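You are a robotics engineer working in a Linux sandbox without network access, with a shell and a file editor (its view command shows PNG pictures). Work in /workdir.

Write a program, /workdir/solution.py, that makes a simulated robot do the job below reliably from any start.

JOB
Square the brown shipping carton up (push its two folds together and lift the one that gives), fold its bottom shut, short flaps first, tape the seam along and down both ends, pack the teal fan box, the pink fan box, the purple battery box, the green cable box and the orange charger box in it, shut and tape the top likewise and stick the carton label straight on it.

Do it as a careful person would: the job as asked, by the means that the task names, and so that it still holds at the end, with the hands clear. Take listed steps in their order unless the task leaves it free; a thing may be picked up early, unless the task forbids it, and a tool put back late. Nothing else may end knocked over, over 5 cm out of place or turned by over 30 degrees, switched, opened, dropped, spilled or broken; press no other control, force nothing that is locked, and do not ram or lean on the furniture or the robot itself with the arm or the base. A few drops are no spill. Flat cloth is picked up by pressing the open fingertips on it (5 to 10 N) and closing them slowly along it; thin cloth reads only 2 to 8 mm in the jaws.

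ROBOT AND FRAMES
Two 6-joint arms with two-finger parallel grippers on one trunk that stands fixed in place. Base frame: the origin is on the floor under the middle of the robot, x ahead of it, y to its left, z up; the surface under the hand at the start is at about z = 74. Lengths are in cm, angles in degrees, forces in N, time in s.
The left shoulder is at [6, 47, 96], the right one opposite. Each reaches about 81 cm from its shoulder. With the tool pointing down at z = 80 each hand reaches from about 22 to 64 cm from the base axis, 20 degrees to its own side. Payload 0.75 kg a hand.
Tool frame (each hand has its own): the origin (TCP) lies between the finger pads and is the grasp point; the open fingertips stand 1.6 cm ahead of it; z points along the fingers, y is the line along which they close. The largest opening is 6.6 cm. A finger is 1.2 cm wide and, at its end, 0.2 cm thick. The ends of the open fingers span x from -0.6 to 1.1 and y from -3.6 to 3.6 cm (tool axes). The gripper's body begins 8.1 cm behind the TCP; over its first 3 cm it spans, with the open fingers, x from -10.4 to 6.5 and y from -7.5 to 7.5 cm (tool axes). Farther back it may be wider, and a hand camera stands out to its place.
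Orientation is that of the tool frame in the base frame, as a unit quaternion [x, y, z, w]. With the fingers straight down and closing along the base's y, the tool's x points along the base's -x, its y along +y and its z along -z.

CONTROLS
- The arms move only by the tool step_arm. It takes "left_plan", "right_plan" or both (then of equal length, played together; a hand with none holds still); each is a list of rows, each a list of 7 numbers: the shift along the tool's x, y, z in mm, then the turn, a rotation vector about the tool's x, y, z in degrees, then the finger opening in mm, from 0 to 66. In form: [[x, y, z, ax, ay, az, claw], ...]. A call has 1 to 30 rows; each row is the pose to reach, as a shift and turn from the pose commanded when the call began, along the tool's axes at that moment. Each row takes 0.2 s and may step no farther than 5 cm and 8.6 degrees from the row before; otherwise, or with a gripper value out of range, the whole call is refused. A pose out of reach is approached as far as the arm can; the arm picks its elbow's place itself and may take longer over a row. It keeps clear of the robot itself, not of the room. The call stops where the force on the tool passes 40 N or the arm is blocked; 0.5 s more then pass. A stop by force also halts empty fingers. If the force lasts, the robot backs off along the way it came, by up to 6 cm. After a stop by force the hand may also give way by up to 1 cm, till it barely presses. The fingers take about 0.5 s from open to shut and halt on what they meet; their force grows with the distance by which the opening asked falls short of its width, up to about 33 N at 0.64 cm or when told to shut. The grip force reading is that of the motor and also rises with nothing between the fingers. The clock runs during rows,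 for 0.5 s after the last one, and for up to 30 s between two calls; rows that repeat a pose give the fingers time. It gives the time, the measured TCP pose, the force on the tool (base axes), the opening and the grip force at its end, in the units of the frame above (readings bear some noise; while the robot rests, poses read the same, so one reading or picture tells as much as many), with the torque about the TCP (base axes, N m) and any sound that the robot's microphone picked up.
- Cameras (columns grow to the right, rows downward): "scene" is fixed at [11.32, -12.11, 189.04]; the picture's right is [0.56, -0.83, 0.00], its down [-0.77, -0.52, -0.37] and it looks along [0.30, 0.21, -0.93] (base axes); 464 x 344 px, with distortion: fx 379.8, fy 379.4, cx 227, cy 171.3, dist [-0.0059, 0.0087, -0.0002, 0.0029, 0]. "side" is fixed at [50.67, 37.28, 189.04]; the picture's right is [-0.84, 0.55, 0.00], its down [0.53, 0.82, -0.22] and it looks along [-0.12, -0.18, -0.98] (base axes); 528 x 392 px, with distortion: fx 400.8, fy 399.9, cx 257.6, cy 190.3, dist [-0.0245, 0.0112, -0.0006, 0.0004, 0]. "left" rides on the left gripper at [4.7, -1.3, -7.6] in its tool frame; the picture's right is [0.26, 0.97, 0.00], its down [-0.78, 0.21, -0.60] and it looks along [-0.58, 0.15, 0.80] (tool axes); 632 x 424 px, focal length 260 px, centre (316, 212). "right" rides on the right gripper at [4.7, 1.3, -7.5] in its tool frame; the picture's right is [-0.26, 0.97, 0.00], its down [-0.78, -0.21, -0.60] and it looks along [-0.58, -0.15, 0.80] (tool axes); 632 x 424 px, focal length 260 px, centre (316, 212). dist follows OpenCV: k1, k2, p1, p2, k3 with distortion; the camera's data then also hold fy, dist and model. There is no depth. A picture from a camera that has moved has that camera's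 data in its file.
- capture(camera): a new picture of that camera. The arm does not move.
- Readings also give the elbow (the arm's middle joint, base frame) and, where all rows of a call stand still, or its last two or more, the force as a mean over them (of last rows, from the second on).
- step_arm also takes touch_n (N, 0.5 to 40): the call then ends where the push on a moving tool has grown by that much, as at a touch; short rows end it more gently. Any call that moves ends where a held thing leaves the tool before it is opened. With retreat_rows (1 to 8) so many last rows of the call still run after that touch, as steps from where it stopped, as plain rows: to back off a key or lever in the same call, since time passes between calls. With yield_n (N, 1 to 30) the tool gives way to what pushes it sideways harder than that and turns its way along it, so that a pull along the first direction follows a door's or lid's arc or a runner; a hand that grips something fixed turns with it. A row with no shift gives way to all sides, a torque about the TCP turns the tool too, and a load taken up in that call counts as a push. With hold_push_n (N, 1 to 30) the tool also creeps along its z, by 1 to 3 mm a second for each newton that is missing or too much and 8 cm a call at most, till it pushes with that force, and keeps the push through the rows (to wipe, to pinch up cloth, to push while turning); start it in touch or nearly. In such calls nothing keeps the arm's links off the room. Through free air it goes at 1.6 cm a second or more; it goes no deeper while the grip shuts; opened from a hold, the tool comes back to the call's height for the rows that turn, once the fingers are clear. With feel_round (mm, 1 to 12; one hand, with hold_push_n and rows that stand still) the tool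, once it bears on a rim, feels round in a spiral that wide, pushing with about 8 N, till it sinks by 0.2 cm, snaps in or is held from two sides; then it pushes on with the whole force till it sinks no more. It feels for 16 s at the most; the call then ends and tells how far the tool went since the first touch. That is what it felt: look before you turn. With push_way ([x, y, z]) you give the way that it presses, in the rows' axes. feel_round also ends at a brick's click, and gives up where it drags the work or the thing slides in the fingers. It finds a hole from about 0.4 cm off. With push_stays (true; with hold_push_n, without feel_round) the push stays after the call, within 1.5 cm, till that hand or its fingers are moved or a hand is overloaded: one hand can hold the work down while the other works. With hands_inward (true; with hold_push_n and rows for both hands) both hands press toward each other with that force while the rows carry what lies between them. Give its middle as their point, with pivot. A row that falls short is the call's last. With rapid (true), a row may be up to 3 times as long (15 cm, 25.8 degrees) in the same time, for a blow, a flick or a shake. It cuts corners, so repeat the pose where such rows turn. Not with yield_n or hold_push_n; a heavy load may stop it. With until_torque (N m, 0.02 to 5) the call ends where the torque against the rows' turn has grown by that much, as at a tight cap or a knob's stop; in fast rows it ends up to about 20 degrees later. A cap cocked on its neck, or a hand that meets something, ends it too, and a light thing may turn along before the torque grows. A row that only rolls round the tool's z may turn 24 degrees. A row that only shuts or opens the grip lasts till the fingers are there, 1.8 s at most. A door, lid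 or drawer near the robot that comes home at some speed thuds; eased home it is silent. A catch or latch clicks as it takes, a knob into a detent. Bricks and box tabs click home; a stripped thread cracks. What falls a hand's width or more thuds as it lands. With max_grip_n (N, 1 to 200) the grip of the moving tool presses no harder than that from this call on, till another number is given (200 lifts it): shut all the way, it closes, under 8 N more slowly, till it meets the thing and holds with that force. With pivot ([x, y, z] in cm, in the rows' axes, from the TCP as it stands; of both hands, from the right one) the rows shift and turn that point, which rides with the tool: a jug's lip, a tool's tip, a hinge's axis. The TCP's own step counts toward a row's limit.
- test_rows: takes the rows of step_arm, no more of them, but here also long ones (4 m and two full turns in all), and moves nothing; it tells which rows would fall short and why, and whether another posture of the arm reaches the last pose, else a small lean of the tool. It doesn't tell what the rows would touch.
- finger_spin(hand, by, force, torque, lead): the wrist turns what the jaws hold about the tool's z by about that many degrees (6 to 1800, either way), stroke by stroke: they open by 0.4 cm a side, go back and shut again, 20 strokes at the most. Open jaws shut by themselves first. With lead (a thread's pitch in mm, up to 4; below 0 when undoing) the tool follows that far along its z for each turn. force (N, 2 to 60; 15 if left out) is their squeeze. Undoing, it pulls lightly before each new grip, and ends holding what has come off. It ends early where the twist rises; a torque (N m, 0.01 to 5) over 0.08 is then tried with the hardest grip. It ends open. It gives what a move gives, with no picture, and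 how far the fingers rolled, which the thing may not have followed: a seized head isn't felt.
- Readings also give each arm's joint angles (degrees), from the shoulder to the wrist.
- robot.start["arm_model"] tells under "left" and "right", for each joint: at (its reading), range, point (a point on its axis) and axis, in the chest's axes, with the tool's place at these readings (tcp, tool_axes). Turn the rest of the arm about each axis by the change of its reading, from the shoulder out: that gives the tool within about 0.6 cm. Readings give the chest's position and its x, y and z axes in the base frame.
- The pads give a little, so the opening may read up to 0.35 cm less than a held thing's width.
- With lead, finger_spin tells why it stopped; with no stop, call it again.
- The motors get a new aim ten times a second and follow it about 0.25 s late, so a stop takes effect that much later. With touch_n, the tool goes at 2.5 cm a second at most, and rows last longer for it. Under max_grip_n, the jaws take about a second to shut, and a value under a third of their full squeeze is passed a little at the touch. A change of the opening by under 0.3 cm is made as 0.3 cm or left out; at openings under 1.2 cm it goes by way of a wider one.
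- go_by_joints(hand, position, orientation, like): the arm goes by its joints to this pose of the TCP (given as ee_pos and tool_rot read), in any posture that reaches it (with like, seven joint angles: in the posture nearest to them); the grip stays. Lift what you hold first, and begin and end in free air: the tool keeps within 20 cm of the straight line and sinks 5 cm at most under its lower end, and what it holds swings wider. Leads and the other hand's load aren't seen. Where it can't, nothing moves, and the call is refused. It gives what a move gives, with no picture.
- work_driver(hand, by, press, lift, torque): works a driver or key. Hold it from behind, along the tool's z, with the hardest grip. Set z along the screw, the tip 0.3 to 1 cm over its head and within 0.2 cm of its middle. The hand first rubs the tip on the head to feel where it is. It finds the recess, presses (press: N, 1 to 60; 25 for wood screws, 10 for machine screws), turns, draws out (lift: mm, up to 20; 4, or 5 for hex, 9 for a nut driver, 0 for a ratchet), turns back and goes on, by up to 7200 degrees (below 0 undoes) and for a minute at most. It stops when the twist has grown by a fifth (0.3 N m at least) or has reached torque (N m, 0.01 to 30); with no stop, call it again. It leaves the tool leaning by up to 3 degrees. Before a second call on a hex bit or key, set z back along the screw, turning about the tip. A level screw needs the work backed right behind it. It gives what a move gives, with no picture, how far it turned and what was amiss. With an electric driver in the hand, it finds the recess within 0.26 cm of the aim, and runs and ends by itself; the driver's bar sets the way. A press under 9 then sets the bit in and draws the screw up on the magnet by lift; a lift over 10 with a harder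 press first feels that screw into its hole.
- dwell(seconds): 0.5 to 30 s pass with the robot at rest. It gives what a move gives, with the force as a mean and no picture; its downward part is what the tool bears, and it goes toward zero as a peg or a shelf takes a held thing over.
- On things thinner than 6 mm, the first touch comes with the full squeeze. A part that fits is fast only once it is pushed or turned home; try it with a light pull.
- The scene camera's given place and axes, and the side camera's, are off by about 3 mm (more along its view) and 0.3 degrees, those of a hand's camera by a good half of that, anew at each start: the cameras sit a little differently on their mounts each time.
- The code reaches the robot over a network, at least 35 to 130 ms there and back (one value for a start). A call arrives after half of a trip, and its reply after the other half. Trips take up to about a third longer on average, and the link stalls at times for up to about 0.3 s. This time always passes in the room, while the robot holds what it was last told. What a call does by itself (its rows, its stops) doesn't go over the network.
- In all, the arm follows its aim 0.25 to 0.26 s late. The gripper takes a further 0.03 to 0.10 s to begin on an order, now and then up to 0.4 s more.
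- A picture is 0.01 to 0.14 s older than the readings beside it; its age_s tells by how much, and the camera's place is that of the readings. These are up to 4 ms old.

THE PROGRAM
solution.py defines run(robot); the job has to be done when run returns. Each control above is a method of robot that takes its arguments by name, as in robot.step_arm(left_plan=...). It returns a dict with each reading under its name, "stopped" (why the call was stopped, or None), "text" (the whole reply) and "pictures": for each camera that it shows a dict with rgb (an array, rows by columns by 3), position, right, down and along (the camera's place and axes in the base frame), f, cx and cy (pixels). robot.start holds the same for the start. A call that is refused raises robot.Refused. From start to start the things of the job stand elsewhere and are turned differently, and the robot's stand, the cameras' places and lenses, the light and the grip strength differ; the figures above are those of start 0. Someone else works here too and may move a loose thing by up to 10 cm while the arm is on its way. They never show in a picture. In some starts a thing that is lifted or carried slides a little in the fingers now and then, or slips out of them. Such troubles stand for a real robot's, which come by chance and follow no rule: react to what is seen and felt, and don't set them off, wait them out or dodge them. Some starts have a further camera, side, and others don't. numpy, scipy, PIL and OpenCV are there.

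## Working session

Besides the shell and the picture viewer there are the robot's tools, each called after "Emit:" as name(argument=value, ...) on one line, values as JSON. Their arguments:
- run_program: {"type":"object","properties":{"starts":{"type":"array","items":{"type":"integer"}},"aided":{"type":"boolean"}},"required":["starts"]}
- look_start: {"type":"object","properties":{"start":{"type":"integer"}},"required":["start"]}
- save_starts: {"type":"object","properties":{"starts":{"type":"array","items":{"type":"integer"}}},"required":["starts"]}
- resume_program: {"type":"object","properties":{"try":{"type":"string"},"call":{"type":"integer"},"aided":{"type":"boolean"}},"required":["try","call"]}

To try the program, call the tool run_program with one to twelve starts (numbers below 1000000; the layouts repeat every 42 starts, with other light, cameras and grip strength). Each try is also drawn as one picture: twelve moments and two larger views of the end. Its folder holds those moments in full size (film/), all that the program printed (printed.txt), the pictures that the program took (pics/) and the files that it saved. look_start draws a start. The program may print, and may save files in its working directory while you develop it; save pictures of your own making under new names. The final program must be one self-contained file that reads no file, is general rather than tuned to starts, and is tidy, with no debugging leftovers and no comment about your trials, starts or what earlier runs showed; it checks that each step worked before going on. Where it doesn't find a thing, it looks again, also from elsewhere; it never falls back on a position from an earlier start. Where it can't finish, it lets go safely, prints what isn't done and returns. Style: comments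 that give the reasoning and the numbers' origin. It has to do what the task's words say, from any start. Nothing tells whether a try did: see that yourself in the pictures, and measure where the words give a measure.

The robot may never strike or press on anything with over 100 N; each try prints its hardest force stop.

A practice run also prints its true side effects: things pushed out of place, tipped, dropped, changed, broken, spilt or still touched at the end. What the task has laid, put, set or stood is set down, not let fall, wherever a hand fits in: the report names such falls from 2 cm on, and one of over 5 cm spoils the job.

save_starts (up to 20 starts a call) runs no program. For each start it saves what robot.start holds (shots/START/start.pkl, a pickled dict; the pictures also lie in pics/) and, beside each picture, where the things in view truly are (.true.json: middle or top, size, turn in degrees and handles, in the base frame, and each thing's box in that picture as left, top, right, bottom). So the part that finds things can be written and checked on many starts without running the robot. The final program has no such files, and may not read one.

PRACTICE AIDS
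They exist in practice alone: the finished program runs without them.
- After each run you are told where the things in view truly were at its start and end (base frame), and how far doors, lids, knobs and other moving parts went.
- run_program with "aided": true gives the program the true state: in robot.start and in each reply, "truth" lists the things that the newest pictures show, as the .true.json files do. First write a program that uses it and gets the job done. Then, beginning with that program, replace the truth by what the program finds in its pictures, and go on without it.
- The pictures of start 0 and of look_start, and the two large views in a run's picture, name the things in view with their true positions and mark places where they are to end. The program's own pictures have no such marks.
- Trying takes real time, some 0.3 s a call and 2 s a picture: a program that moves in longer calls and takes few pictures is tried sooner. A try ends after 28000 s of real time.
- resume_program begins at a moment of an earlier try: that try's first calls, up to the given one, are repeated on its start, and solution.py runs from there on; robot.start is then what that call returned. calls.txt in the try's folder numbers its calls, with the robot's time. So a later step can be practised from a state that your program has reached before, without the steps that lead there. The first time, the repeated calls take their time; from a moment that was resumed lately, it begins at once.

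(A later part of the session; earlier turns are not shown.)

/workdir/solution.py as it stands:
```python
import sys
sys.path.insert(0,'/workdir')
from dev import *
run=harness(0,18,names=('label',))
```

View /workdir/tmp/a.png

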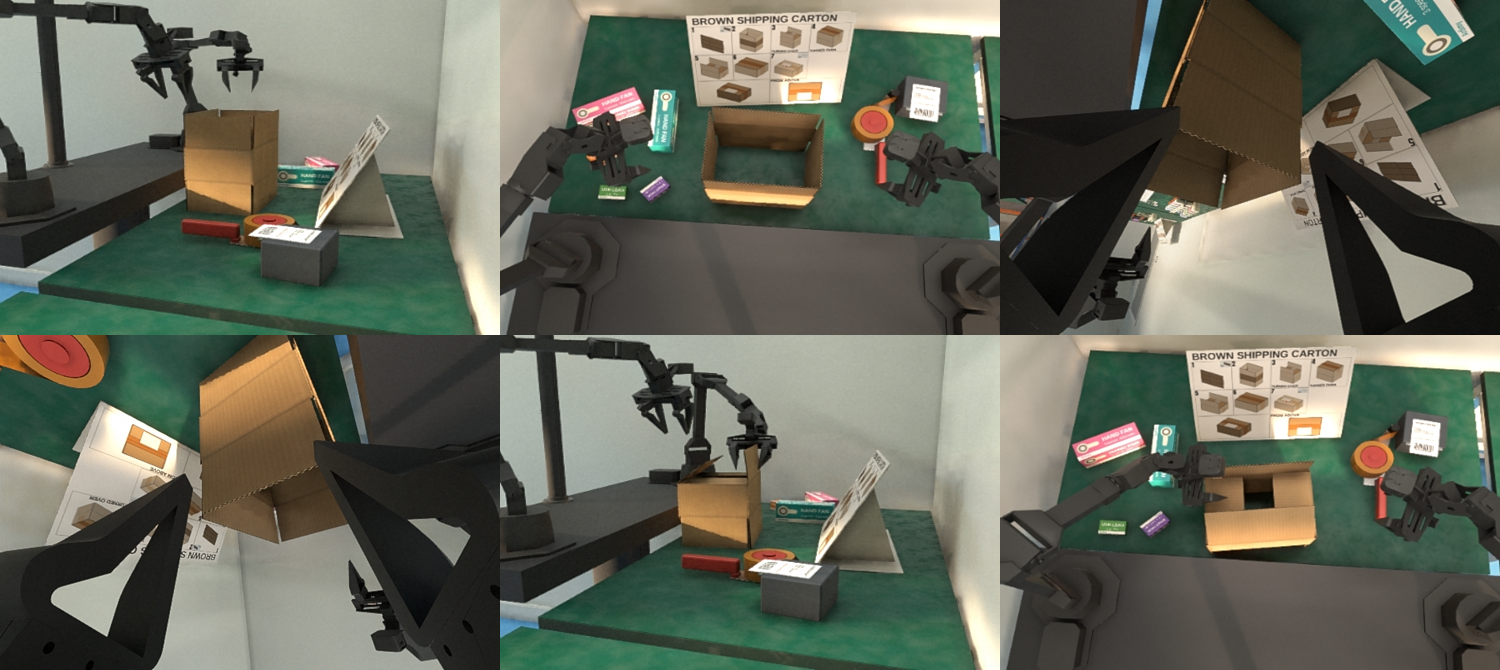

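```bash
cd /workdir && wc -l src/*.py && cat build.sh go.sh && cat src/1_arms.py
```

```text
  372 src/1_arms.py
  290 src/2_eyes.py
  131 src/3_things.py
  133 src/4_bench.py
  297 src/5_carton.py
   73 src/6_flaps.py
  164 src/7_tape.py
  139 src/8_pack.py
  104 src/9_label.py
   69 src/A_run.py
 1772 total
#!/bin/bash
cd /workdir; cat src/[0-9]_*.py src/A_*.py > job.py; python3 -c "import job"
#!/bin/bash
# go.sh "harness args"
cd /workdir; ./build.sh && printf "import sys\nsys.path.insert(0,'/workdir')\nfrom dev import *\nrun=harness($1)\n" > solution.py
"""Squares, tapes, packs, shuts and labels the shipping carton.

Lengths are in cm, angles in degrees, forces in N, all in the base frame unless said otherwise.
"""
import itertools
from dataclasses import dataclass, field, replace
from functools import cached_property

import cv2
import numpy as np
from scipy.optimize import minimize
from scipy.spatial.transform import Rotation


class Trouble(Exception):
    """A step that cannot be finished."""


# ---------------------------------------------------------------------------------------------
# Geometry
# ---------------------------------------------------------------------------------------------

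X, Y, Z = np.eye(3)
TABLE = 74.0


def vec(*values):
    return np.array(values, float)


def unit(v):
    return v / np.linalg.norm(v)


def turned(rotvec):
    """The rotation matrix of a rotation vector in degrees."""
    return cv2.Rodrigues(np.radians(np.asarray(rotvec, float)))[0]


def rot(axis, degrees):
    return turned(axis * degrees)


def rotvec(matrix):
    return Rotation.from_matrix(matrix).as_rotvec(degrees=True)


def sin(degrees):
    return np.sin(np.radians(degrees))


def cos(degrees):
    return np.cos(np.radians(degrees))


def wrap(degrees, period=360):
    return (degrees + period / 2) % period - period / 2


def heading(v):
    return np.degrees(np.arctan2(v[1], v[0]))


@dataclass(frozen=True)
class Place:
    """A level frame on the table. Called with (x, y, height) it gives that point in the base frame."""
    x: float
    y: float
    yaw: float = 0.0

    @property
    def axes(self):
        return rot(Z, self.yaw)

    def __call__(self, x=0.0, y=0.0, z=0.0):
        return vec(self.x, self.y, TABLE) + self.axes @ vec(x, y, z)

    def local(self, points):
        return (points - self()) @ self.axes

    def moved(self, x=0.0, y=0.0, yaw=0.0):
        return Place(*self(x, y)[:2], self.yaw + yaw)

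    def toward(self, other, share):
        return Place(*(a + (b - a) * share for a, b in zip(vars(self).values(), vars(other).values())))

    def distance(self, other):
        return np.hypot(self.x - other.x, self.y - other.y)


# ---------------------------------------------------------------------------------------------
# The arms
# ---------------------------------------------------------------------------------------------

# Links and joint ranges as robot.start["arm_model"] gives them. Its third joint never moves.
UPPER_ARM, UPPER_ARM_LEAN, FOREARM, HAND = 30.594, 11.31, 30.0, 20.0
JOINT_RANGE = np.array([[-175, 175], [-104, 70], [2, 178], [-175, 175], [-105, 126], [-175, 175]])
LEVEL = np.column_stack([-Z, Y, X])  # the tool pointing ahead, its small camera underneath

# The joints are springs with friction: N m per radian, from how far they give under a known push,
# and the degrees by which each stays behind its aim.
STIFFNESS = vec(77, 265, 260, 44, 96, 10)
FRICTION_LAG = vec(0.17, 0.55, 0.27, 0.12, 0.2, 0.22)

TCP = vec(0, 0, 0)
TIP = vec(0, 0, 1.7)  # the fingertips, in the tool's axes
OPEN = 6.6


def pointing(azimuth, dip, roll=0):
    """Tool axes: pointing to that azimuth and so far below level. At roll 0 the fingers close level."""
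    return rot(Z, azimuth) @ rot(Y, dip) @ LEVEL @ rot(Z, roll)


DOWN = pointing(0, 90)


@dataclass(frozen=True)
class Way:
    """A station on a hand's path: the point `at` of the tool stands at `point` and pushes with `push`."""
    point: np.ndarray
    axes: np.ndarray
    claw: float = None
    push: np.ndarray = field(default_factory=lambda: np.zeros(3))
    at: np.ndarray = field(default_factory=TIP.copy)
    cocked: bool = False  # the wrist bent upward; it starts bent downward

    @property
    def tcp(self):
        return self.point - self.axes @ self.at

    def shifted(self, by, **changes):
        return replace(self, point=self.point + by, **changes)

    def backed(self, by, **changes):
        return self.shifted(-by * self.axes[:, 2], **changes)

    def toward(self, other, share):
        """On the straight way to the other station, turning about that one's tool point."""
        start = self.tcp + self.axes @ other.at
        return replace(other, point=start + (other.point - start) * share,
                       axes=self.axes @ turned(rotvec(self.axes.T @ other.axes) * share),
                       push=self.push + (other.push - self.push) * share)


class Arm:
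    """One arm. Its poses are true ones: the readings with the joints' offsets put right."""

    def __init__(self, name):
        self.name = name
        self.side = 1 if name == "left" else -1  # the sign of y on this arm's side
        self.shoulder = vec(6, 47 * self.side, 96)
        self.offset = np.zeros(6)  # true minus read joint angles
        self.mount = np.zeros(6)   # shift and turn of the camera on the hand
        self.sag = np.zeros(6)     # where the joints come to rest in free air, less their aim
        self.sense = np.zeros(6)   # the way each joint last turned
        self.load = None           # weight and centre (tool axes) of a heavy thing in the hand

    def read(self, reply):
        self.angles = np.delete(reply[self.name + "_joint angles"], 2)
        self.reading = (vec(*reply[self.name + "_ee_pos"]),
                        Rotation.from_quat(reply[self.name + "_tool_rot"]).as_matrix())
        self.opening = reply[self.name + "_opening"]
        self.force = vec(*reply[self.name + "_ft_force"])

    def restart(self, claw):
        """Goes on from where the arm stands, as the robot does after a stop."""
        self.sent = self.reading
        self.command = self.angles.astype(float)
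        self.aim = self.wanted = self.angles + self.offset
        self.sense = np.zeros(6)
        self.way = replace(self.here(), claw=claw)

    def here(self, at=TIP):
        tcp, axes = self.forward(self.angles + self.offset)
        return Way(tcp + axes @ at, axes, at=at, cocked=self.angles[4] + self.offset[4] < 0)

    def chain(self, q):
        """Each joint's axis and a point on it, and the tool's axes."""
        m = -self.side
        base = rot(Z, m * q[0])
        elbow = self.shoulder + base @ rot(Y, q[1] + UPPER_ARM_LEAN) @ Z * UPPER_ARM
        fore = base @ rot(Y, q[1] + q[2] - 90)
        wrist = elbow + fore @ X * FOREARM
        rolled = fore @ rot(X, m * q[3])
        tool = rolled @ rot(Y, q[4]) @ rot(X, m * q[5]) @ LEVEL
        axes = np.array([m * Z, base @ Y, base @ Y, m * fore @ X, rolled @ Y, m * tool @ Z])
        return axes, np.array([self.shoulder, self.shoulder, elbow, wrist, wrist, wrist]), tool

    def forward(self, q):
        _, points, tool = self.chain(q)
        return points[-1] + tool @ Z * HAND, tool

    def solve(self, way, spare=1.0, joints=6):
        """The station's joint angles; None if one of the first `joints` has under 4 degrees times `spare` left."""
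        m = -self.side
        wrist = way.tcp - way.axes @ Z * HAND - self.shoulder
        out, span = np.hypot(*wrist[:2]), np.linalg.norm(wrist)
        if not 8 < span < UPPER_ARM + FOREARM - 0.2 * spare:
            return None
        rise = np.degrees(np.arctan2(wrist[2], out)
                          + np.arccos((UPPER_ARM ** 2 + span ** 2 - FOREARM ** 2) / (2 * UPPER_ARM * span)))
        slope = np.degrees(np.arctan2(wrist[2] - UPPER_ARM * sin(rise), out - UPPER_ARM * cos(rise)))
        w = (rot(Z, heading(wrist)) @ rot(Y, -slope)).T @ way.axes @ LEVEL.T
        shoulder = 90 - rise - UPPER_ARM_LEAN
        q = vec(m * heading(wrist), shoulder, 90 - shoulder - slope, m * heading((-w[2, 0], w[1, 0])),
                np.degrees(np.arccos(np.clip(w[0, 0], -1, 1))), m * heading((w[0, 2], w[0, 1])))
        if way.cocked:
            q[3:] = wrap(q[3] + 180), -q[4], wrap(q[5] + 180)
        inside = (q > JOINT_RANGE[:, 0] + 4 * spare) & (q < JOINT_RANGE[:, 1] - 4 * spare)
        return q if inside[:joints].all() else None

    def joints(self, way):
        q = self.solve(way)
        if q is None:
            raise Trouble(f"the {self.name} hand does not reach {np.round(way.point)}")
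        return q

    def reaching(self, way):
        """The station with the tool leaned away from the shoulder as far as the arm's length asks."""
        axis = unit(np.cross(way.point - self.shoulder, Z))
        leaned = (replace(way, axes=rot(axis, lean) @ way.axes) for lean in range(0, 45, 4))
        return next((station for station in leaned if self.solve(station, spare=4, joints=2) is not None), way)

    def give(self, q, way):
        """The degrees by which the joints must be aimed beyond q for the push and the load."""
        axes, points, tool = self.chain(q)
        tcp = points[-1] + tool @ Z * HAND
        forces = [(way.push, way.at)] + ([(self.load[0] * Z, self.load[1])] if self.load else [])
        torque = sum((np.cross(tcp + tool @ at - points, f) * axes).sum(1) / 100 for f, at in forces)
        return np.degrees(torque / STIFFNESS)

    def asked(self, way):
        """About the angles that are asked for at this station; by these the robot keeps clear of itself."""
        return self.joints(way) - self.offset - self.sag

    def command_for(self, q, way):
        """The joint angles to ask for, so that the joints truly get to q."""
        wanted = q + self.give(q, way) - self.sag
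        change = wanted - self.wanted
        self.sense = np.where(np.abs(change) > 0.02, np.sign(change), self.sense)
        self.aim, self.way, self.wanted = q, way, wanted
        return wanted + FRICTION_LAG * self.sense - self.offset


class Arms:
    """Moves both arms along stations, in rows that step_arm takes."""

    ROW_SHIFT, ROW_TURN, ROWS = 4.8, 8.3, 30  # a little under the limits of step_arm

    def __init__(self, robot):
        self.robot = robot
        self.left, self.right = self.both = Arm("left"), Arm("right")
        self.heard = []
        self.take(robot.start)
        for arm in self.both:
            arm.restart(min(arm.opening, OPEN))

    def take(self, reply):
        # A row that falls short shifts all later ones, so it counts as a stop.
        self.stopped = reply["stopped"] or next((key for key in reply if "out of reach" in key), None)
        self.heard += [str(value) for key, value in reply.items() if "heard" in key]
        for arm in self.both:
            arm.read(reply)
            if reply["stopped"]:  # it sets the commanded poses of both hands to the measured ones
                arm.sent, arm.command = arm.reading, arm.angles

    def go_by_joints(self, arm, pose, angles):
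        self.take(self.robot.go_by_joints(
            hand=arm.name, position=pose[0].tolist(), orientation=Rotation.from_matrix(pose[1]).as_quat().tolist(),
            like=np.insert(angles, 2, 0).tolist()))
        arm.restart(arm.way.claw)
        if not self.stopped:
            arm.sent, arm.command = pose, angles

    def zero(self, *arms):
        """Rows count from a commanded pose that no reading shows; go_by_joints sets it outright."""
        for arm in arms:
            self.go_by_joints(arm, arm.reading, arm.angles)

    def move(self, paths, step=3.0, turn=7.0, hold=0, swing=False, touching=False, **options):
        """Takes each arm of `paths` through its stations, at `step` cm and `turn` degrees a row.

        With `swing` the joints turn evenly instead of the tool going straight. Unless a hand pushes
        or is `touching`, what it falls short at the end is made good in the moves that follow.
        """
        paths = {arm: path if isinstance(path, list) else [path] for arm, path in paths.items()}
        commands = {arm: [] for arm in paths}
        for arm, path in paths.items():
            if path[0].cocked != arm.way.cocked:  # rows do not take the wrist through its straight position
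                angles = arm.asked(path[0])
                self.go_by_joints(arm, arm.forward(angles), angles)
        for leg in range(max(map(len, paths.values()))):
            ends, count = {}, 1
            for arm, path in paths.items():
                end = path[min(leg, len(path) - 1)]
                end = replace(end, claw=arm.way.claw) if end.claw is None else end
                ends[arm] = arm.way, arm.aim, end, arm.joints(end)
                count = max(count, np.linalg.norm(end.point - arm.way.toward(end, 0).point) / step,
                            np.linalg.norm(rotvec(arm.way.axes.T @ end.axes)) / turn,
                            np.linalg.norm(end.push - arm.way.push) / 4,
                            np.abs(ends[arm][3] - arm.aim).max() / 14)
            count = int(np.ceil(count - 1e-6))
            for arm, (start, q_start, end, q_end) in ends.items():
                for share in np.arange(1, count + 1) / count:
                    way = start.toward(end, share)
                    q = q_start + (q_end - q_start) * share if swing else arm.joints(way)
                    commands[arm].append((arm.command_for(q, way), way.claw))
        self.play({arm: rows + rows[-1:] * hold for arm, rows in commands.items()}, **options)
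        for arm in paths:
            if not (self.stopped or touching or arm.way.push.any()):
                arm.sag += 0.8 * np.clip(arm.angles + arm.offset - arm.aim, -1.5, 1.5)
        if self.stopped and "as much as was asked" not in self.stopped:
            why = self.stopped
            if "out of reach" in why:
                self.zero(*paths)
            raise Trouble(f"the arm was stopped: {why}")

    def touch(self, arm, way, force, step):
        """Goes toward the station until the hand meets something, and tells how far above it that is."""
        self.move({arm: way}, step=step, touching=True, touch_n=force)
        for other in self.both:
            if other.way.push.any():  # the stop has taken its push off
                self.move({other: other.way})
        return (arm.here(way.at).point - way.point)[2]

    def play(self, commands, **options):
        """Sends rows of joint angles and openings, split where a row would be too long."""
        rows = {arm: [] for arm in commands}
        for row in zip(*commands.values()):
            for count in itertools.count(1):
                parts = {arm: [arm.forward(arm.command + (q - arm.command) * k / count)
                               for k in range(1, count + 1)] for arm, (q, _) in zip(commands, row)}
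                if count > 30 or all(self.short([(rows[arm] or [arm.sent])[-1]] + poses)
                                     for arm, poses in parts.items()):
                    break
            for arm, (q, claw) in zip(commands, row):
                rows[arm] += [(*pose, claw) for pose in parts[arm]]
                arm.command = q
        for first in range(0, len(rows[arm]), self.ROWS):
            plans = {}
            for arm in commands:
                origin, axes = arm.sent
                chunk = rows[arm][first:first + self.ROWS]
                plans[arm.name + "_plan"] = [
                    np.r_[(p - origin) @ axes * 10, rotvec(axes.T @ r), claw * 10].tolist() for p, r, claw in chunk]
                arm.sent = chunk[-1][:2]
            self.take(self.robot.step_arm(**plans, **options))
            if self.stopped:
                for arm in commands:
                    arm.restart(arm.way.claw)
                return

    def short(self, poses):
        return all(np.linalg.norm(b[0] - a[0]) < self.ROW_SHIFT
                   and np.linalg.norm(rotvec(a[1].T @ b[1])) < self.ROW_TURN for a, b in zip(poses, poses[1:]))

    def settle(self, *arms, within=0.25):
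        """Repeats the last station until the hands truly stand there."""
        for _ in range(3):
            if all(np.linalg.norm(arm.here(arm.way.at).point - arm.way.point) < within for arm in arms):
                return
            self.move({arm: arm.way for arm in arms})

    def wait(self, seconds):
        self.take(self.robot.dwell(seconds=seconds))

    def grip(self, claw, *arms, **options):
        """Opens or shuts the fingers; such a row lasts until they are there."""
        for arm in arms:
            arm.way = replace(arm.way, claw=claw)
        self.take(self.robot.step_arm(**{arm.name + "_plan": [[0] * 6 + [claw * 10]] for arm in arms}, **options))
```

```bash
cd /workdir && cat src/2_eyes.py src/3_things.py
```

```text
# ---------------------------------------------------------------------------------------------
# Seeing
# ---------------------------------------------------------------------------------------------

def block(size, centre=(0, 0, 0)):
    """Points along the edges of a box."""
    grid = np.array(list(itertools.product((-1, -0.5, 0, 0.5, 1), repeat=3)))
    return grid[(np.abs(grid) == 1).sum(1) >= 2] * size / 2 + centre


def disc(radius, centre):
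    return np.array([vec(cos(a), sin(a), 0) * radius + centre for a in range(0, 360, 20)])


def line(start, by):
    return np.linspace(start, start + by, 16)


def placed(place, *parts):
    return [place() + part @ place.axes.T for part in parts]


class View:
    """A picture with its camera's pose, and its pixels sorted by colour."""

    def __init__(self, picture, white):
        self.rgb = picture["rgb"]
        self.position = vec(*picture["position"])
        self.axes = np.column_stack([picture["right"], picture["down"], picture["along"]])
        self.focal = vec(picture["f"], picture.get("fy", picture["f"]))
        self.centre = vec(picture["cx"], picture["cy"])
        self.lens = picture.get("dist", np.zeros(5))
        self.white = white
        self.sums = {}

    def project(self, points):
        """Pixel coordinates (a pixel's middle is at .5) and depth."""
        local = (points - self.position) @ self.axes
        x, y = (local[:, :2] / np.maximum(local[:, 2:], 0.1)).T
        k1, k2, p1, p2, k3 = self.lens
        r = np.minimum(x * x + y * y, 1.5)
        scale = 1 + r * (k1 + r * (k2 + r * k3))
        bent = np.column_stack([x * scale + 2 * p1 * x * y + p2 * (r + 2 * x * x),
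                                y * scale + p1 * (r + 2 * y * y) + 2 * p2 * x * y])
        return bent * self.focal + self.centre, local[:, 2]

    def sample(self, image, points):
        """The image's values at these points (rows by columns by 3); 0 where they are out of view."""
        pixels, depth = self.project(points.reshape(-1, 3))
        pixels[depth < 2] = -10
        pixels = (np.clip(pixels, -10, 2000) - 0.5).astype(np.float32).reshape(*points.shape[:2], 2)
        return cv2.remap(image.astype(np.float32), pixels, None, cv2.INTER_LINEAR)

    @cached_property
    def hsv(self):
        return cv2.split(cv2.cvtColor(cv2.GaussianBlur((self.rgb / self.white).astype(np.float32), (0, 0), 0.6),
                                      cv2.COLOR_RGB2HSV))

    @cached_property
    def masks(self):
        """The hue bands lie midway between the things' own hues."""
        hue, saturation, value = self.hsv
        coloured = (saturation > 0.24) & (saturation * value > 0.06)
        # The teal box is only some 20 degrees off the table's hue, so that is taken from the picture.
        teal = np.median(np.r_[hue[coloured & (hue > 140) & (hue < 175)], [163] * 500]) + 9
        bands = dict(red=(352, 373), brown=(13, 55), green=(65, 138), table=(138, teal), teal=(teal, 200),
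                     purple=(245, 300), pink=(300, 352))
        masks = {name: coloured & ((hue - a) % 360 < b - a) for name, (a, b) in bands.items()}
        return dict(masks, orange=masks["brown"] & (hue < 29) & (saturation > 0.44), white=~coloured & (value > 0.62),
                    dark=~coloured & (value <= 0.62), none=np.zeros_like(coloured))

    def mask(self, *colours):
        return np.any([self.masks[colour] for colour in colours], axis=0)

    @property
    def tan(self):
        """How deep a brown each pixel is: about 0.4 on the card and 0.7 on the tape."""
        return self.hsv[1] * self.masks["brown"]

    @property
    def shade(self):
        return -np.log(self.hsv[2] + 0.02)

    def band(self, image, points, across, width):
        """How far `across` from these points a band of this width stands out in the image, and by how much."""
        offsets, count = np.arange(-160, 161) / 20, int(width * 20)
        profile = self.sample(image, points[:, None] + offsets[:, None] * across).mean(0)
        inner, outer = (np.convolve(profile, np.ones(k), "same") for k in (count + 1, count + 17))
        contrast = (inner / (count + 1) - (outer - inner) / 16) * (np.abs(offsets) < 4)
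        return offsets[contrast.argmax()], contrast.max()

    def votes(self, paint):
        """+1 on the thing's colours, -1 on those that it cannot have, 0 on what may hide it."""
        return self.mask(*paint[0]).astype(np.float32) - self.mask(*paint[1])

    def covered(self, paint, part):
        """The sum of the votes inside the outline of a convex part, to a fraction of a pixel."""
        if paint not in self.sums:
            self.sums[paint] = np.pad(np.cumsum(self.votes(paint), axis=1), ((0, 0), (1, 1)))
        sums = self.sums[paint]
        pixels, depth = self.project(part)
        if (depth > 2).sum() < 3:
            return 0.0
        a = cv2.convexHull(pixels[depth > 2].astype(np.float32))[:, 0].astype(float)
        b = np.roll(a, 1, axis=0)
        y = np.arange(max(0, np.ceil(a[:, 1].min() * 2 - 0.5)), min(len(sums) * 2, a[:, 1].max() * 2 - 0.5)) / 2 + 0.25
        share = (y[:, None] - a[:, 1]) / (b[:, 1] - a[:, 1] + 1e-9)
        x, crosses = a[:, 0] + share * (b[:, 0] - a[:, 0]), (share >= 0) & (share <= 1)
        ends = np.clip([np.where(crosses, x, 1e4).min(1), np.where(crosses, x, -1e4).max(1)], 0, sums.shape[1] - 2)
        row, column = y.astype(int), ends.astype(int)
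        at_ends = sums[row, column] + (ends - column) * (sums[row, column + 1] - sums[row, column])
        return float((at_ends[1] - at_ends[0]).sum() / 2)


def fit(views, paint, shape, guess, spread):
    """The numbers for which the outline of shape(*numbers) covers the thing's colours best.

    `spread` is how far each number may be from its guess: a coarse scan of that range keeps the
    simplex search that follows off a neighbour's edge.
    """
    guess, spread = vec(*guess), vec(*spread)

    def cost(scaled):
        parts = shape(*(guess + scaled * spread))
        return 1e-3 * scaled @ scaled - sum(view.covered(paint, part) for view in views for part in parts)

    best = np.zeros(len(guess))
    for width in (1.0, 0.4):
        for axis in np.eye(len(guess)):
            best = min((best + axis * k for k in np.linspace(-width, width, 9)), key=cost)
    for size in (0.2, 0.05):
        best = minimize(cost, best, method="Nelder-Mead", options=dict(
            initial_simplex=np.vstack([best, best + size * np.eye(len(guess))]), xatol=0.004, fatol=1e9)).x
    return guess + best * spread


def evidence(views, paint, parts):
    """The share of the known pixels in the outline that are the thing's, and how many cm2 these are."""
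    good = bad = area = 0.0
    for view in views:
        own = sum(view.covered((paint[0], ("none",)), part) for part in parts)
        good, bad = good + own, bad - sum(view.covered((("none",), paint[1]), part) for part in parts)
        area = max(area, own * (np.linalg.norm(parts[0].mean(0) - view.position) / view.focal[0]) ** 2)
    return good / max(good + bad, 1), area


class Eyes:
    """Takes pictures and puts their cameras where they truly are."""

    def __init__(self, robot, arms):
        self.robot, self.arms = robot, arms
        self.white = {name: self.white_of(picture["rgb"]) for name, picture in robot.start["pictures"].items()}
        self.fixed = [name for name in self.white if name not in ("left", "right")]
        self.shift = {name: np.zeros(2) for name in self.fixed}

    @staticmethod
    def white_of(rgb):
        """A camera's white: the brightest of the nearly grey pixels, which are paper or wall."""
        pixels = rgb.reshape(-1, 3).astype(float)
        grey = pixels[pixels.min(1) > 0.72 * pixels.max(1)]
        low, high = np.percentile(grey.sum(1), [88, 98])
        return grey[(grey.sum(1) >= low) & (grey.sum(1) <= high)].mean(0)

    def picture(self, name):
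        return self.robot.capture(camera=name)["pictures"][name]

    def room(self):
        """New views from the fixed cameras."""
        views = [View(self.picture(name), self.white[name]) for name in self.fixed]
        for name, view in zip(self.fixed, views):
            view.centre += self.shift[name]
        return views

    def line_up(self, views, paint, parts):
        """Shifts the fixed cameras' pictures so that they show these parts where the hands see them."""
        for name, view in zip(self.fixed, views):
            def shape(right, down):
                slope = view.axes[:, :2] @ (vec(right, down) / view.focal)
                return [part + np.outer((part - view.position) @ view.axes[:, 2], slope) for part in parts]
            self.shift[name] = np.clip(fit([view], paint, shape, (0, 0), (5, 5)), -8, 8)
            view.centre += self.shift[name]

    def hand(self, arm):
        view = View(self.picture(arm.name), self.white[arm.name])
        view.position, view.axes = self.true_camera(arm, arm.angles, view, arm.offset, arm.mount)
        return view

    @staticmethod
    def true_camera(arm, angles, view, offset, mount):
        (read, read_axes), (true, true_axes) = arm.forward(angles), arm.forward(angles + offset)
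        change = true_axes @ read_axes.T
        return true + change @ (view.position - read) + true_axes @ mount[:3], change @ view.axes @ turned(mount[3:])

    # Postures in which both hand cameras see the leaflet ahead, with the wrists bent so differently
    # that each joint's offset shows.
    CALIBRATION_POSTURES = np.array([[65, -25, 143, -76, 47, 91], [52, 8, 89, -29, 49, 18], [25, -2, 113, 56, 32, -74],
                                     [70, -29, 143, -90, 34, -83], [82, 1, 122, -72, 73, -43]], float)
    # Expected size of the six offsets and of the camera's shift and turn, from the robot's description.
    CALIBRATION_SPREAD = vec(1.5, 0.4, 0.4, 2.5, 2.5, 2.5, 0.17, 0.17, 0.17, 0.17, 0.17, 0.17)

    def calibrate(self):
        """Finds the joints' offsets as those with which the rays to the same specks meet."""
        shots = []
        for posture in self.CALIBRATION_POSTURES:
            self.arms.move({arm: Way(*arm.forward(posture), OPEN, at=TCP) for arm in self.arms.both},
                           step=4, turn=8, swing=True, hold=1)
            for arm in self.arms.both:
                shots.append((arm, arm.angles, View(self.picture(arm.name), self.white[arm.name])))
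        unknowns = self.adjust(shots, *self.match(shots))
        for arm, values in zip(self.arms.both, unknowns.reshape(2, 12)):
            arm.aim, arm.wanted = (q + values[:6] - arm.offset for q in (arm.aim, arm.wanted))
            arm.offset, arm.mount = values[:6], values[6:]
            arm.way = Way(*arm.forward(arm.aim), OPEN, at=TCP)
            self.white[arm.name] = np.median([self.white_of(v.rgb) for a, _, v in shots if a is arm], axis=0)

    @staticmethod
    def match(shots):
        """Specks seen in three or more shots: for each sighting its speck, its shot and its ray's slopes."""
        sift, matcher = cv2.SIFT_create(contrastThreshold=0.02, enable_precise_upscale=True), cv2.BFMatcher()
        slopes, looks = [], []
        for _, _, view in shots:
            points, look = sift.detectAndCompute(cv2.cvtColor(view.rgb, cv2.COLOR_RGB2GRAY), None)
            slopes.append((np.array([p.pt for p in points]) + 0.5 - view.centre) / view.focal)
            looks.append(np.sqrt(look / look.sum(1, keepdims=True)))
        groups = {}
        for i, j in itertools.combinations(range(len(shots)), 2):
            pairs = np.array([(m.queryIdx, m.trainIdx) for m, second in matcher.knnMatch(looks[i], looks[j], k=2)
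                              if m.distance < 0.75 * second.distance]).reshape(-1, 2).astype(int)
            # Specks on the fingers stay put in the picture and tell nothing.
            pairs = pairs[np.linalg.norm(slopes[i][pairs[:, 0]] - slopes[j][pairs[:, 1]], axis=1) > 0.01]
            if len(pairs) < 12:
                continue
            _, agree = cv2.findEssentialMat(slopes[i][pairs[:, 0]], slopes[j][pairs[:, 1]], np.eye(3),
                                            cv2.RANSAC, 0.999, 0.003)
            if agree is not None and agree.sum() >= 12:
                for a, b in pairs[agree.ravel() > 0]:
                    group = groups.get((i, a), frozenset({(i, a)})) | groups.get((j, b), frozenset({(j, b)}))
                    groups.update(dict.fromkeys(group, group))
        tracks = [g for g in set(groups.values()) if 3 <= len(g) == len({shot for shot, _ in g})]
        if len(tracks) < 30:
            raise Trouble("the hand cameras show too little to calibrate the arms by")
        seen = np.array([(k, shot, *slopes[shot][point]) for k, track in enumerate(tracks) for shot, point in track])
        return seen[:, 0].astype(int), seen[:, 1].astype(int), seen[:, 2:]

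    def adjust(self, shots, speck, shot, slopes):
        """Bundle adjustment by Gauss-Newton steps; `width` is the miss (a slope) beyond which a sighting fades."""
        spread = np.tile(self.CALIBRATION_SPREAD, 2)
        unknowns = np.zeros(24)

        def cameras(values):
            own = dict(zip(self.arms.both, values.reshape(2, 12)))
            poses = [self.true_camera(arm, angles, view, own[arm][:6], own[arm][6:]) for arm, angles, view in shots]
            return np.array([p for p, _ in poses])[shot], np.array([a for _, a in poses])[shot]

        def misses(origin, axes, points):
            local = np.einsum("nji,nj->ni", axes, points[speck] - origin)
            depth = np.maximum(local[:, 2:], 3)
            return local[:, :2] / depth - slopes, depth

        def per_speck(values):
            total = np.zeros((speck.max() + 1, *values.shape[1:]))
            np.add.at(total, speck, values)
            return total

        for width in vec(25, 15, 10, 6, 4, 3, 2, 2, 1.5, 1, 1, 1) / 260:
            origin, axes = cameras(unknowns)
            rays = np.einsum("nij,nj->ni", axes, np.c_[slopes, np.ones(len(slopes))])
            across = np.eye(3) - rays[:, :, None] * rays[:, None, :] / (rays ** 2).sum(1)[:, None, None]
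            trust = np.ones(len(rays))
            for _ in range(5):
                weighted = across * (trust + 1e-6)[:, None, None]
                points = np.linalg.solve(per_speck(weighted) + 1e-9 * np.eye(3), per_speck(weighted @ origin[..., None]))[..., 0]
                miss, depth = misses(origin, axes, points)
                trust = (depth[:, 0] > 12) / (1 + (miss ** 2).sum(1) / width ** 2) ** 2
            weight = (np.sqrt(trust * (per_speck(trust)[speck] > 1.5)) / (width / 2))[:, None, None]
            by_point = weight * np.stack([misses(origin, axes, points + 1e-3 * d)[0] - miss for d in np.eye(3)], 2) / 1e-3
            by_unknown = weight * np.stack([misses(*cameras(unknowns + 1e-3 * d), points)[0] - miss
                                            for d in np.eye(24)], 2) / 1e-3
            # The specks' own places are solved for and taken out (Schur complement).
            rest = np.concatenate([by_unknown, weight * miss[..., None]], axis=2)
            transposed = by_point.transpose(0, 2, 1)
            follow = np.linalg.solve(per_speck(transposed @ by_point) + 1e-6 * np.eye(3), per_speck(transposed @ rest))
            rest = (rest - by_point @ follow[speck]).reshape(-1, 25)
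            unknowns -= np.linalg.solve(rest[:, :24].T @ rest[:, :24] + np.diag(spread ** -2),
                                        rest[:, :24].T @ rest[:, 24] + unknowns / spread ** 2)
        if (trust > 0.25).mean() < 0.4:
            raise Trouble("the hand cameras' pictures do not agree with one another")
        return unknowns


# ---------------------------------------------------------------------------------------------
# The things. Sizes are measured on them; each has its own frame, with heights above the table.
# ---------------------------------------------------------------------------------------------

def table_grid(height):
    """Points a cm apart over the part of the table that the hands reach."""
    x, y = np.meshgrid(np.arange(14.0, 76), np.arange(-56.0, 70), indexing="ij")
    return np.dstack([x, y, np.full_like(x, TABLE + height)])


@dataclass(frozen=True)
class Thing:
    name: str
    paint: tuple        # its colours, and those that show where it is not
    parts: tuple        # its coloured parts, each a convex cloud of points
    patch: float        # half the width of the first part, by which it is sought
    area: float         # cm2 of its colours that a clear view shows at least
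    period: float = 180
    share: float = 0.75  # of the outline that has its colours at least

    def shape(self, x, y, yaw):
        return placed(Place(x, y, yaw), *self.parts)

    def refine(self, views, guess, spread=(2, 2, 8)):
        """Its place near the guess, or None if what is there does not look like it."""
        x, y, yaw = fit(views, self.paint, self.shape, (guess.x, guess.y, guess.yaw), spread)
        share, area = evidence(views, self.paint, self.shape(x, y, yaw))
        return Place(x, y, wrap(yaw, self.period)) if share > self.share and area > self.area else None

    def search(self, views, allowed=lambda points: True):
        """Its place anywhere on the table. Steep views count most, as low ones smear it along their line."""
        middle = self.parts[0].mean(0)
        grid = table_grid(middle[2])
        seen = sum(view.sample(view.mask(*self.paint[0]), grid) * view.axes[2, 2] ** 2 for view in views)
        spots = cv2.GaussianBlur(seen, (0, 0), self.patch) - cv2.GaussianBlur(seen, (0, 0), 2 * self.patch)
        spots *= allowed(grid)
        for _ in range(3):
            spot = grid[np.unravel_index(spots.argmax(), spots.shape)]
            guesses = [Place(*spot[:2], yaw).moved(*-middle[:2]) for yaw in np.arange(0, self.period, 6)]
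            guess = max(guesses, key=lambda g: sum(view.covered(self.paint, part) for view in views
                                                   for part in placed(g, *self.parts)))
            place = self.refine(views, guess, (1 + self.patch, 1 + self.patch, 15))
            if place:
                return place
            spots[np.linalg.norm(grid - spot, axis=2) < 2 * self.patch] = 0
        return None


def standing(size):
    return block(vec(*size), (0, 0, size[2] / 2))


FAN, SMALL, CHARGER = (18.4, 5.9, 6.6), (7.2, 4.0, 2.4), (7.0, 4.2, 3.4)
SIZES = dict(teal=FAN, pink=FAN, purple=SMALL, green=SMALL, orange=CHARGER)
BOXES = {colour: Thing(colour + " box", ((colour,), ("table",)), (standing(size),), size[1] / 2,
                       0.25 * size[0] * size[1]) for colour, size in SIZES.items()}

# From near by, over the dark table, a hand camera overexposes them, the orange one to a pale brown.
PALE_BOXES = {colour: replace(box, paint=(("brown" if colour == "orange" else colour, "white"), ("table",)))
              for colour, box in BOXES.items()}

CARD = ("brown",), ("table", "white")
FLAT_CARTON = Thing("flat carton", CARD, (standing((28.4, 42.7, 1.1)),), 10, 400)

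# The tape gun lies on its side, x from the handle to the nose; its roll's hub and its handle are red.
GUN = Thing("tape gun", (("red",), ("table", "brown", "white")),
            (disc(3.7, (3.63, 0.85, 5.3)), block(vec(13.0, 2.15, 2.85), (-8.85, -1.8, 2.85))), 3, 35, 360)

LABEL_SIZE, LABEL_HEIGHT = vec(11.4, 7.6, 0), 7.5
LABEL = Thing("label", (("white",), ("table", "dark")), (block(LABEL_SIZE, (0, 0, LABEL_HEIGHT)),), 3, 40)

# The squared carton, x across it and y along its seams: half its outer size, and its panels.
WIDE, LONG, WALL, FLAP = 9.35, 12.9, 10.1, 9.15
BOARD = 0.35  # the card's thickness; the folds lie in its inner face
BOTTOM, TOP = 19.4, 10.4  # height of the shut bottom while it stands on its top flaps, and of the shut top


def upper_edge(side, angle):
    """Of the carton lying open toward the robot, its end walls at `angle` to the table (90 is square)."""
    across = 2 * (WIDE - BOARD)
    return vec(0, side * (LONG - BOARD + BOARD * sin(angle)) - across * cos(angle), 2 * BOARD + across * sin(angle))


def tube(x, y, yaw, angle):
    section = [vec(0, LONG, 0), vec(0, -LONG, 0), upper_edge(1, angle), upper_edge(-1, angle)]
    return placed(Place(x, y, yaw), np.array([p + X * k * (WALL / 2 + FLAP) for p in section for k in (-1, 0, 1)]))


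def carton(height, share=0.75):
    """The square carton with an outline this high, as its flaps stand."""
    return Thing("carton", CARD, (standing((2 * WIDE, 2 * LONG, height)),), 8, 200, share=share)


OPEN_CARTON = carton(BOARD + WALL + FLAP, 0.5)
# Lying open toward the robot, with its frame under the middle of its walls.
LYING_CARTON = Thing("carton", CARD, (standing((BOARD + WALL + FLAP, 2 * LONG, 2 * WIDE)) - X * (FLAP - BOARD) / 2,),
                     8, 200, 360)


@dataclass(frozen=True)
class Block:
    """Something to keep clear of."""
    place: Place
    size: tuple

    def gap(self, points):
        beyond = np.abs(self.place.local(points)) - vec(*self.size) * (0.5, 0.5, 1)
        return np.linalg.norm(np.maximum(beyond, 0), axis=-1) + np.minimum(beyond.max(-1), 0)


def gun_blocks(gun):
    """Handle, roll (as an eight-pointed star within its circle's reach) and nose."""
    return [Block(gun.moved(-8.0, -1.2), (14.8, 3.4, 4.3)), Block(gun.moved(12.5, -3.6), (5.7, 5.2, 5.6)),
            *(Block(gun.moved(3.63, 0.85, a), (10.9, 4.5, 5.8)) for a in (0, 45, 90, 135))]


def feeder_block(label):
    return Block(label.moved(2.6), (11.8, 12.0, LABEL_HEIGHT))


# The robot's own base plate and the arms' pedestals on it, with the margin that the robot keeps from them.
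BASE = [Block(Place(0, 0), (35, 160, 9.7)), *(Block(Place(0, y), (35, 28, 14)) for y in (-47, 47))]
# The hand behind its fingers, in the tool's axes: their rail, the camera, the bracket opposite it, the wrist.
HAND_BODY = np.r_[block(vec(3.6, 15, 2.5), (0, 0, -9.35)), block(vec(2.3, 5, 2.2), (5.35, 0, -8.5)),
                  block(vec(4.9, 5.2, 4), (-7.95, 0, -11.5)), block(vec(6, 7, 6), (0, 0, -HAND))]


def clearance(tcp, axes, blocks):
    return min(b.gap(tcp + HAND_BODY @ axes.T).min() for b in blocks)
```

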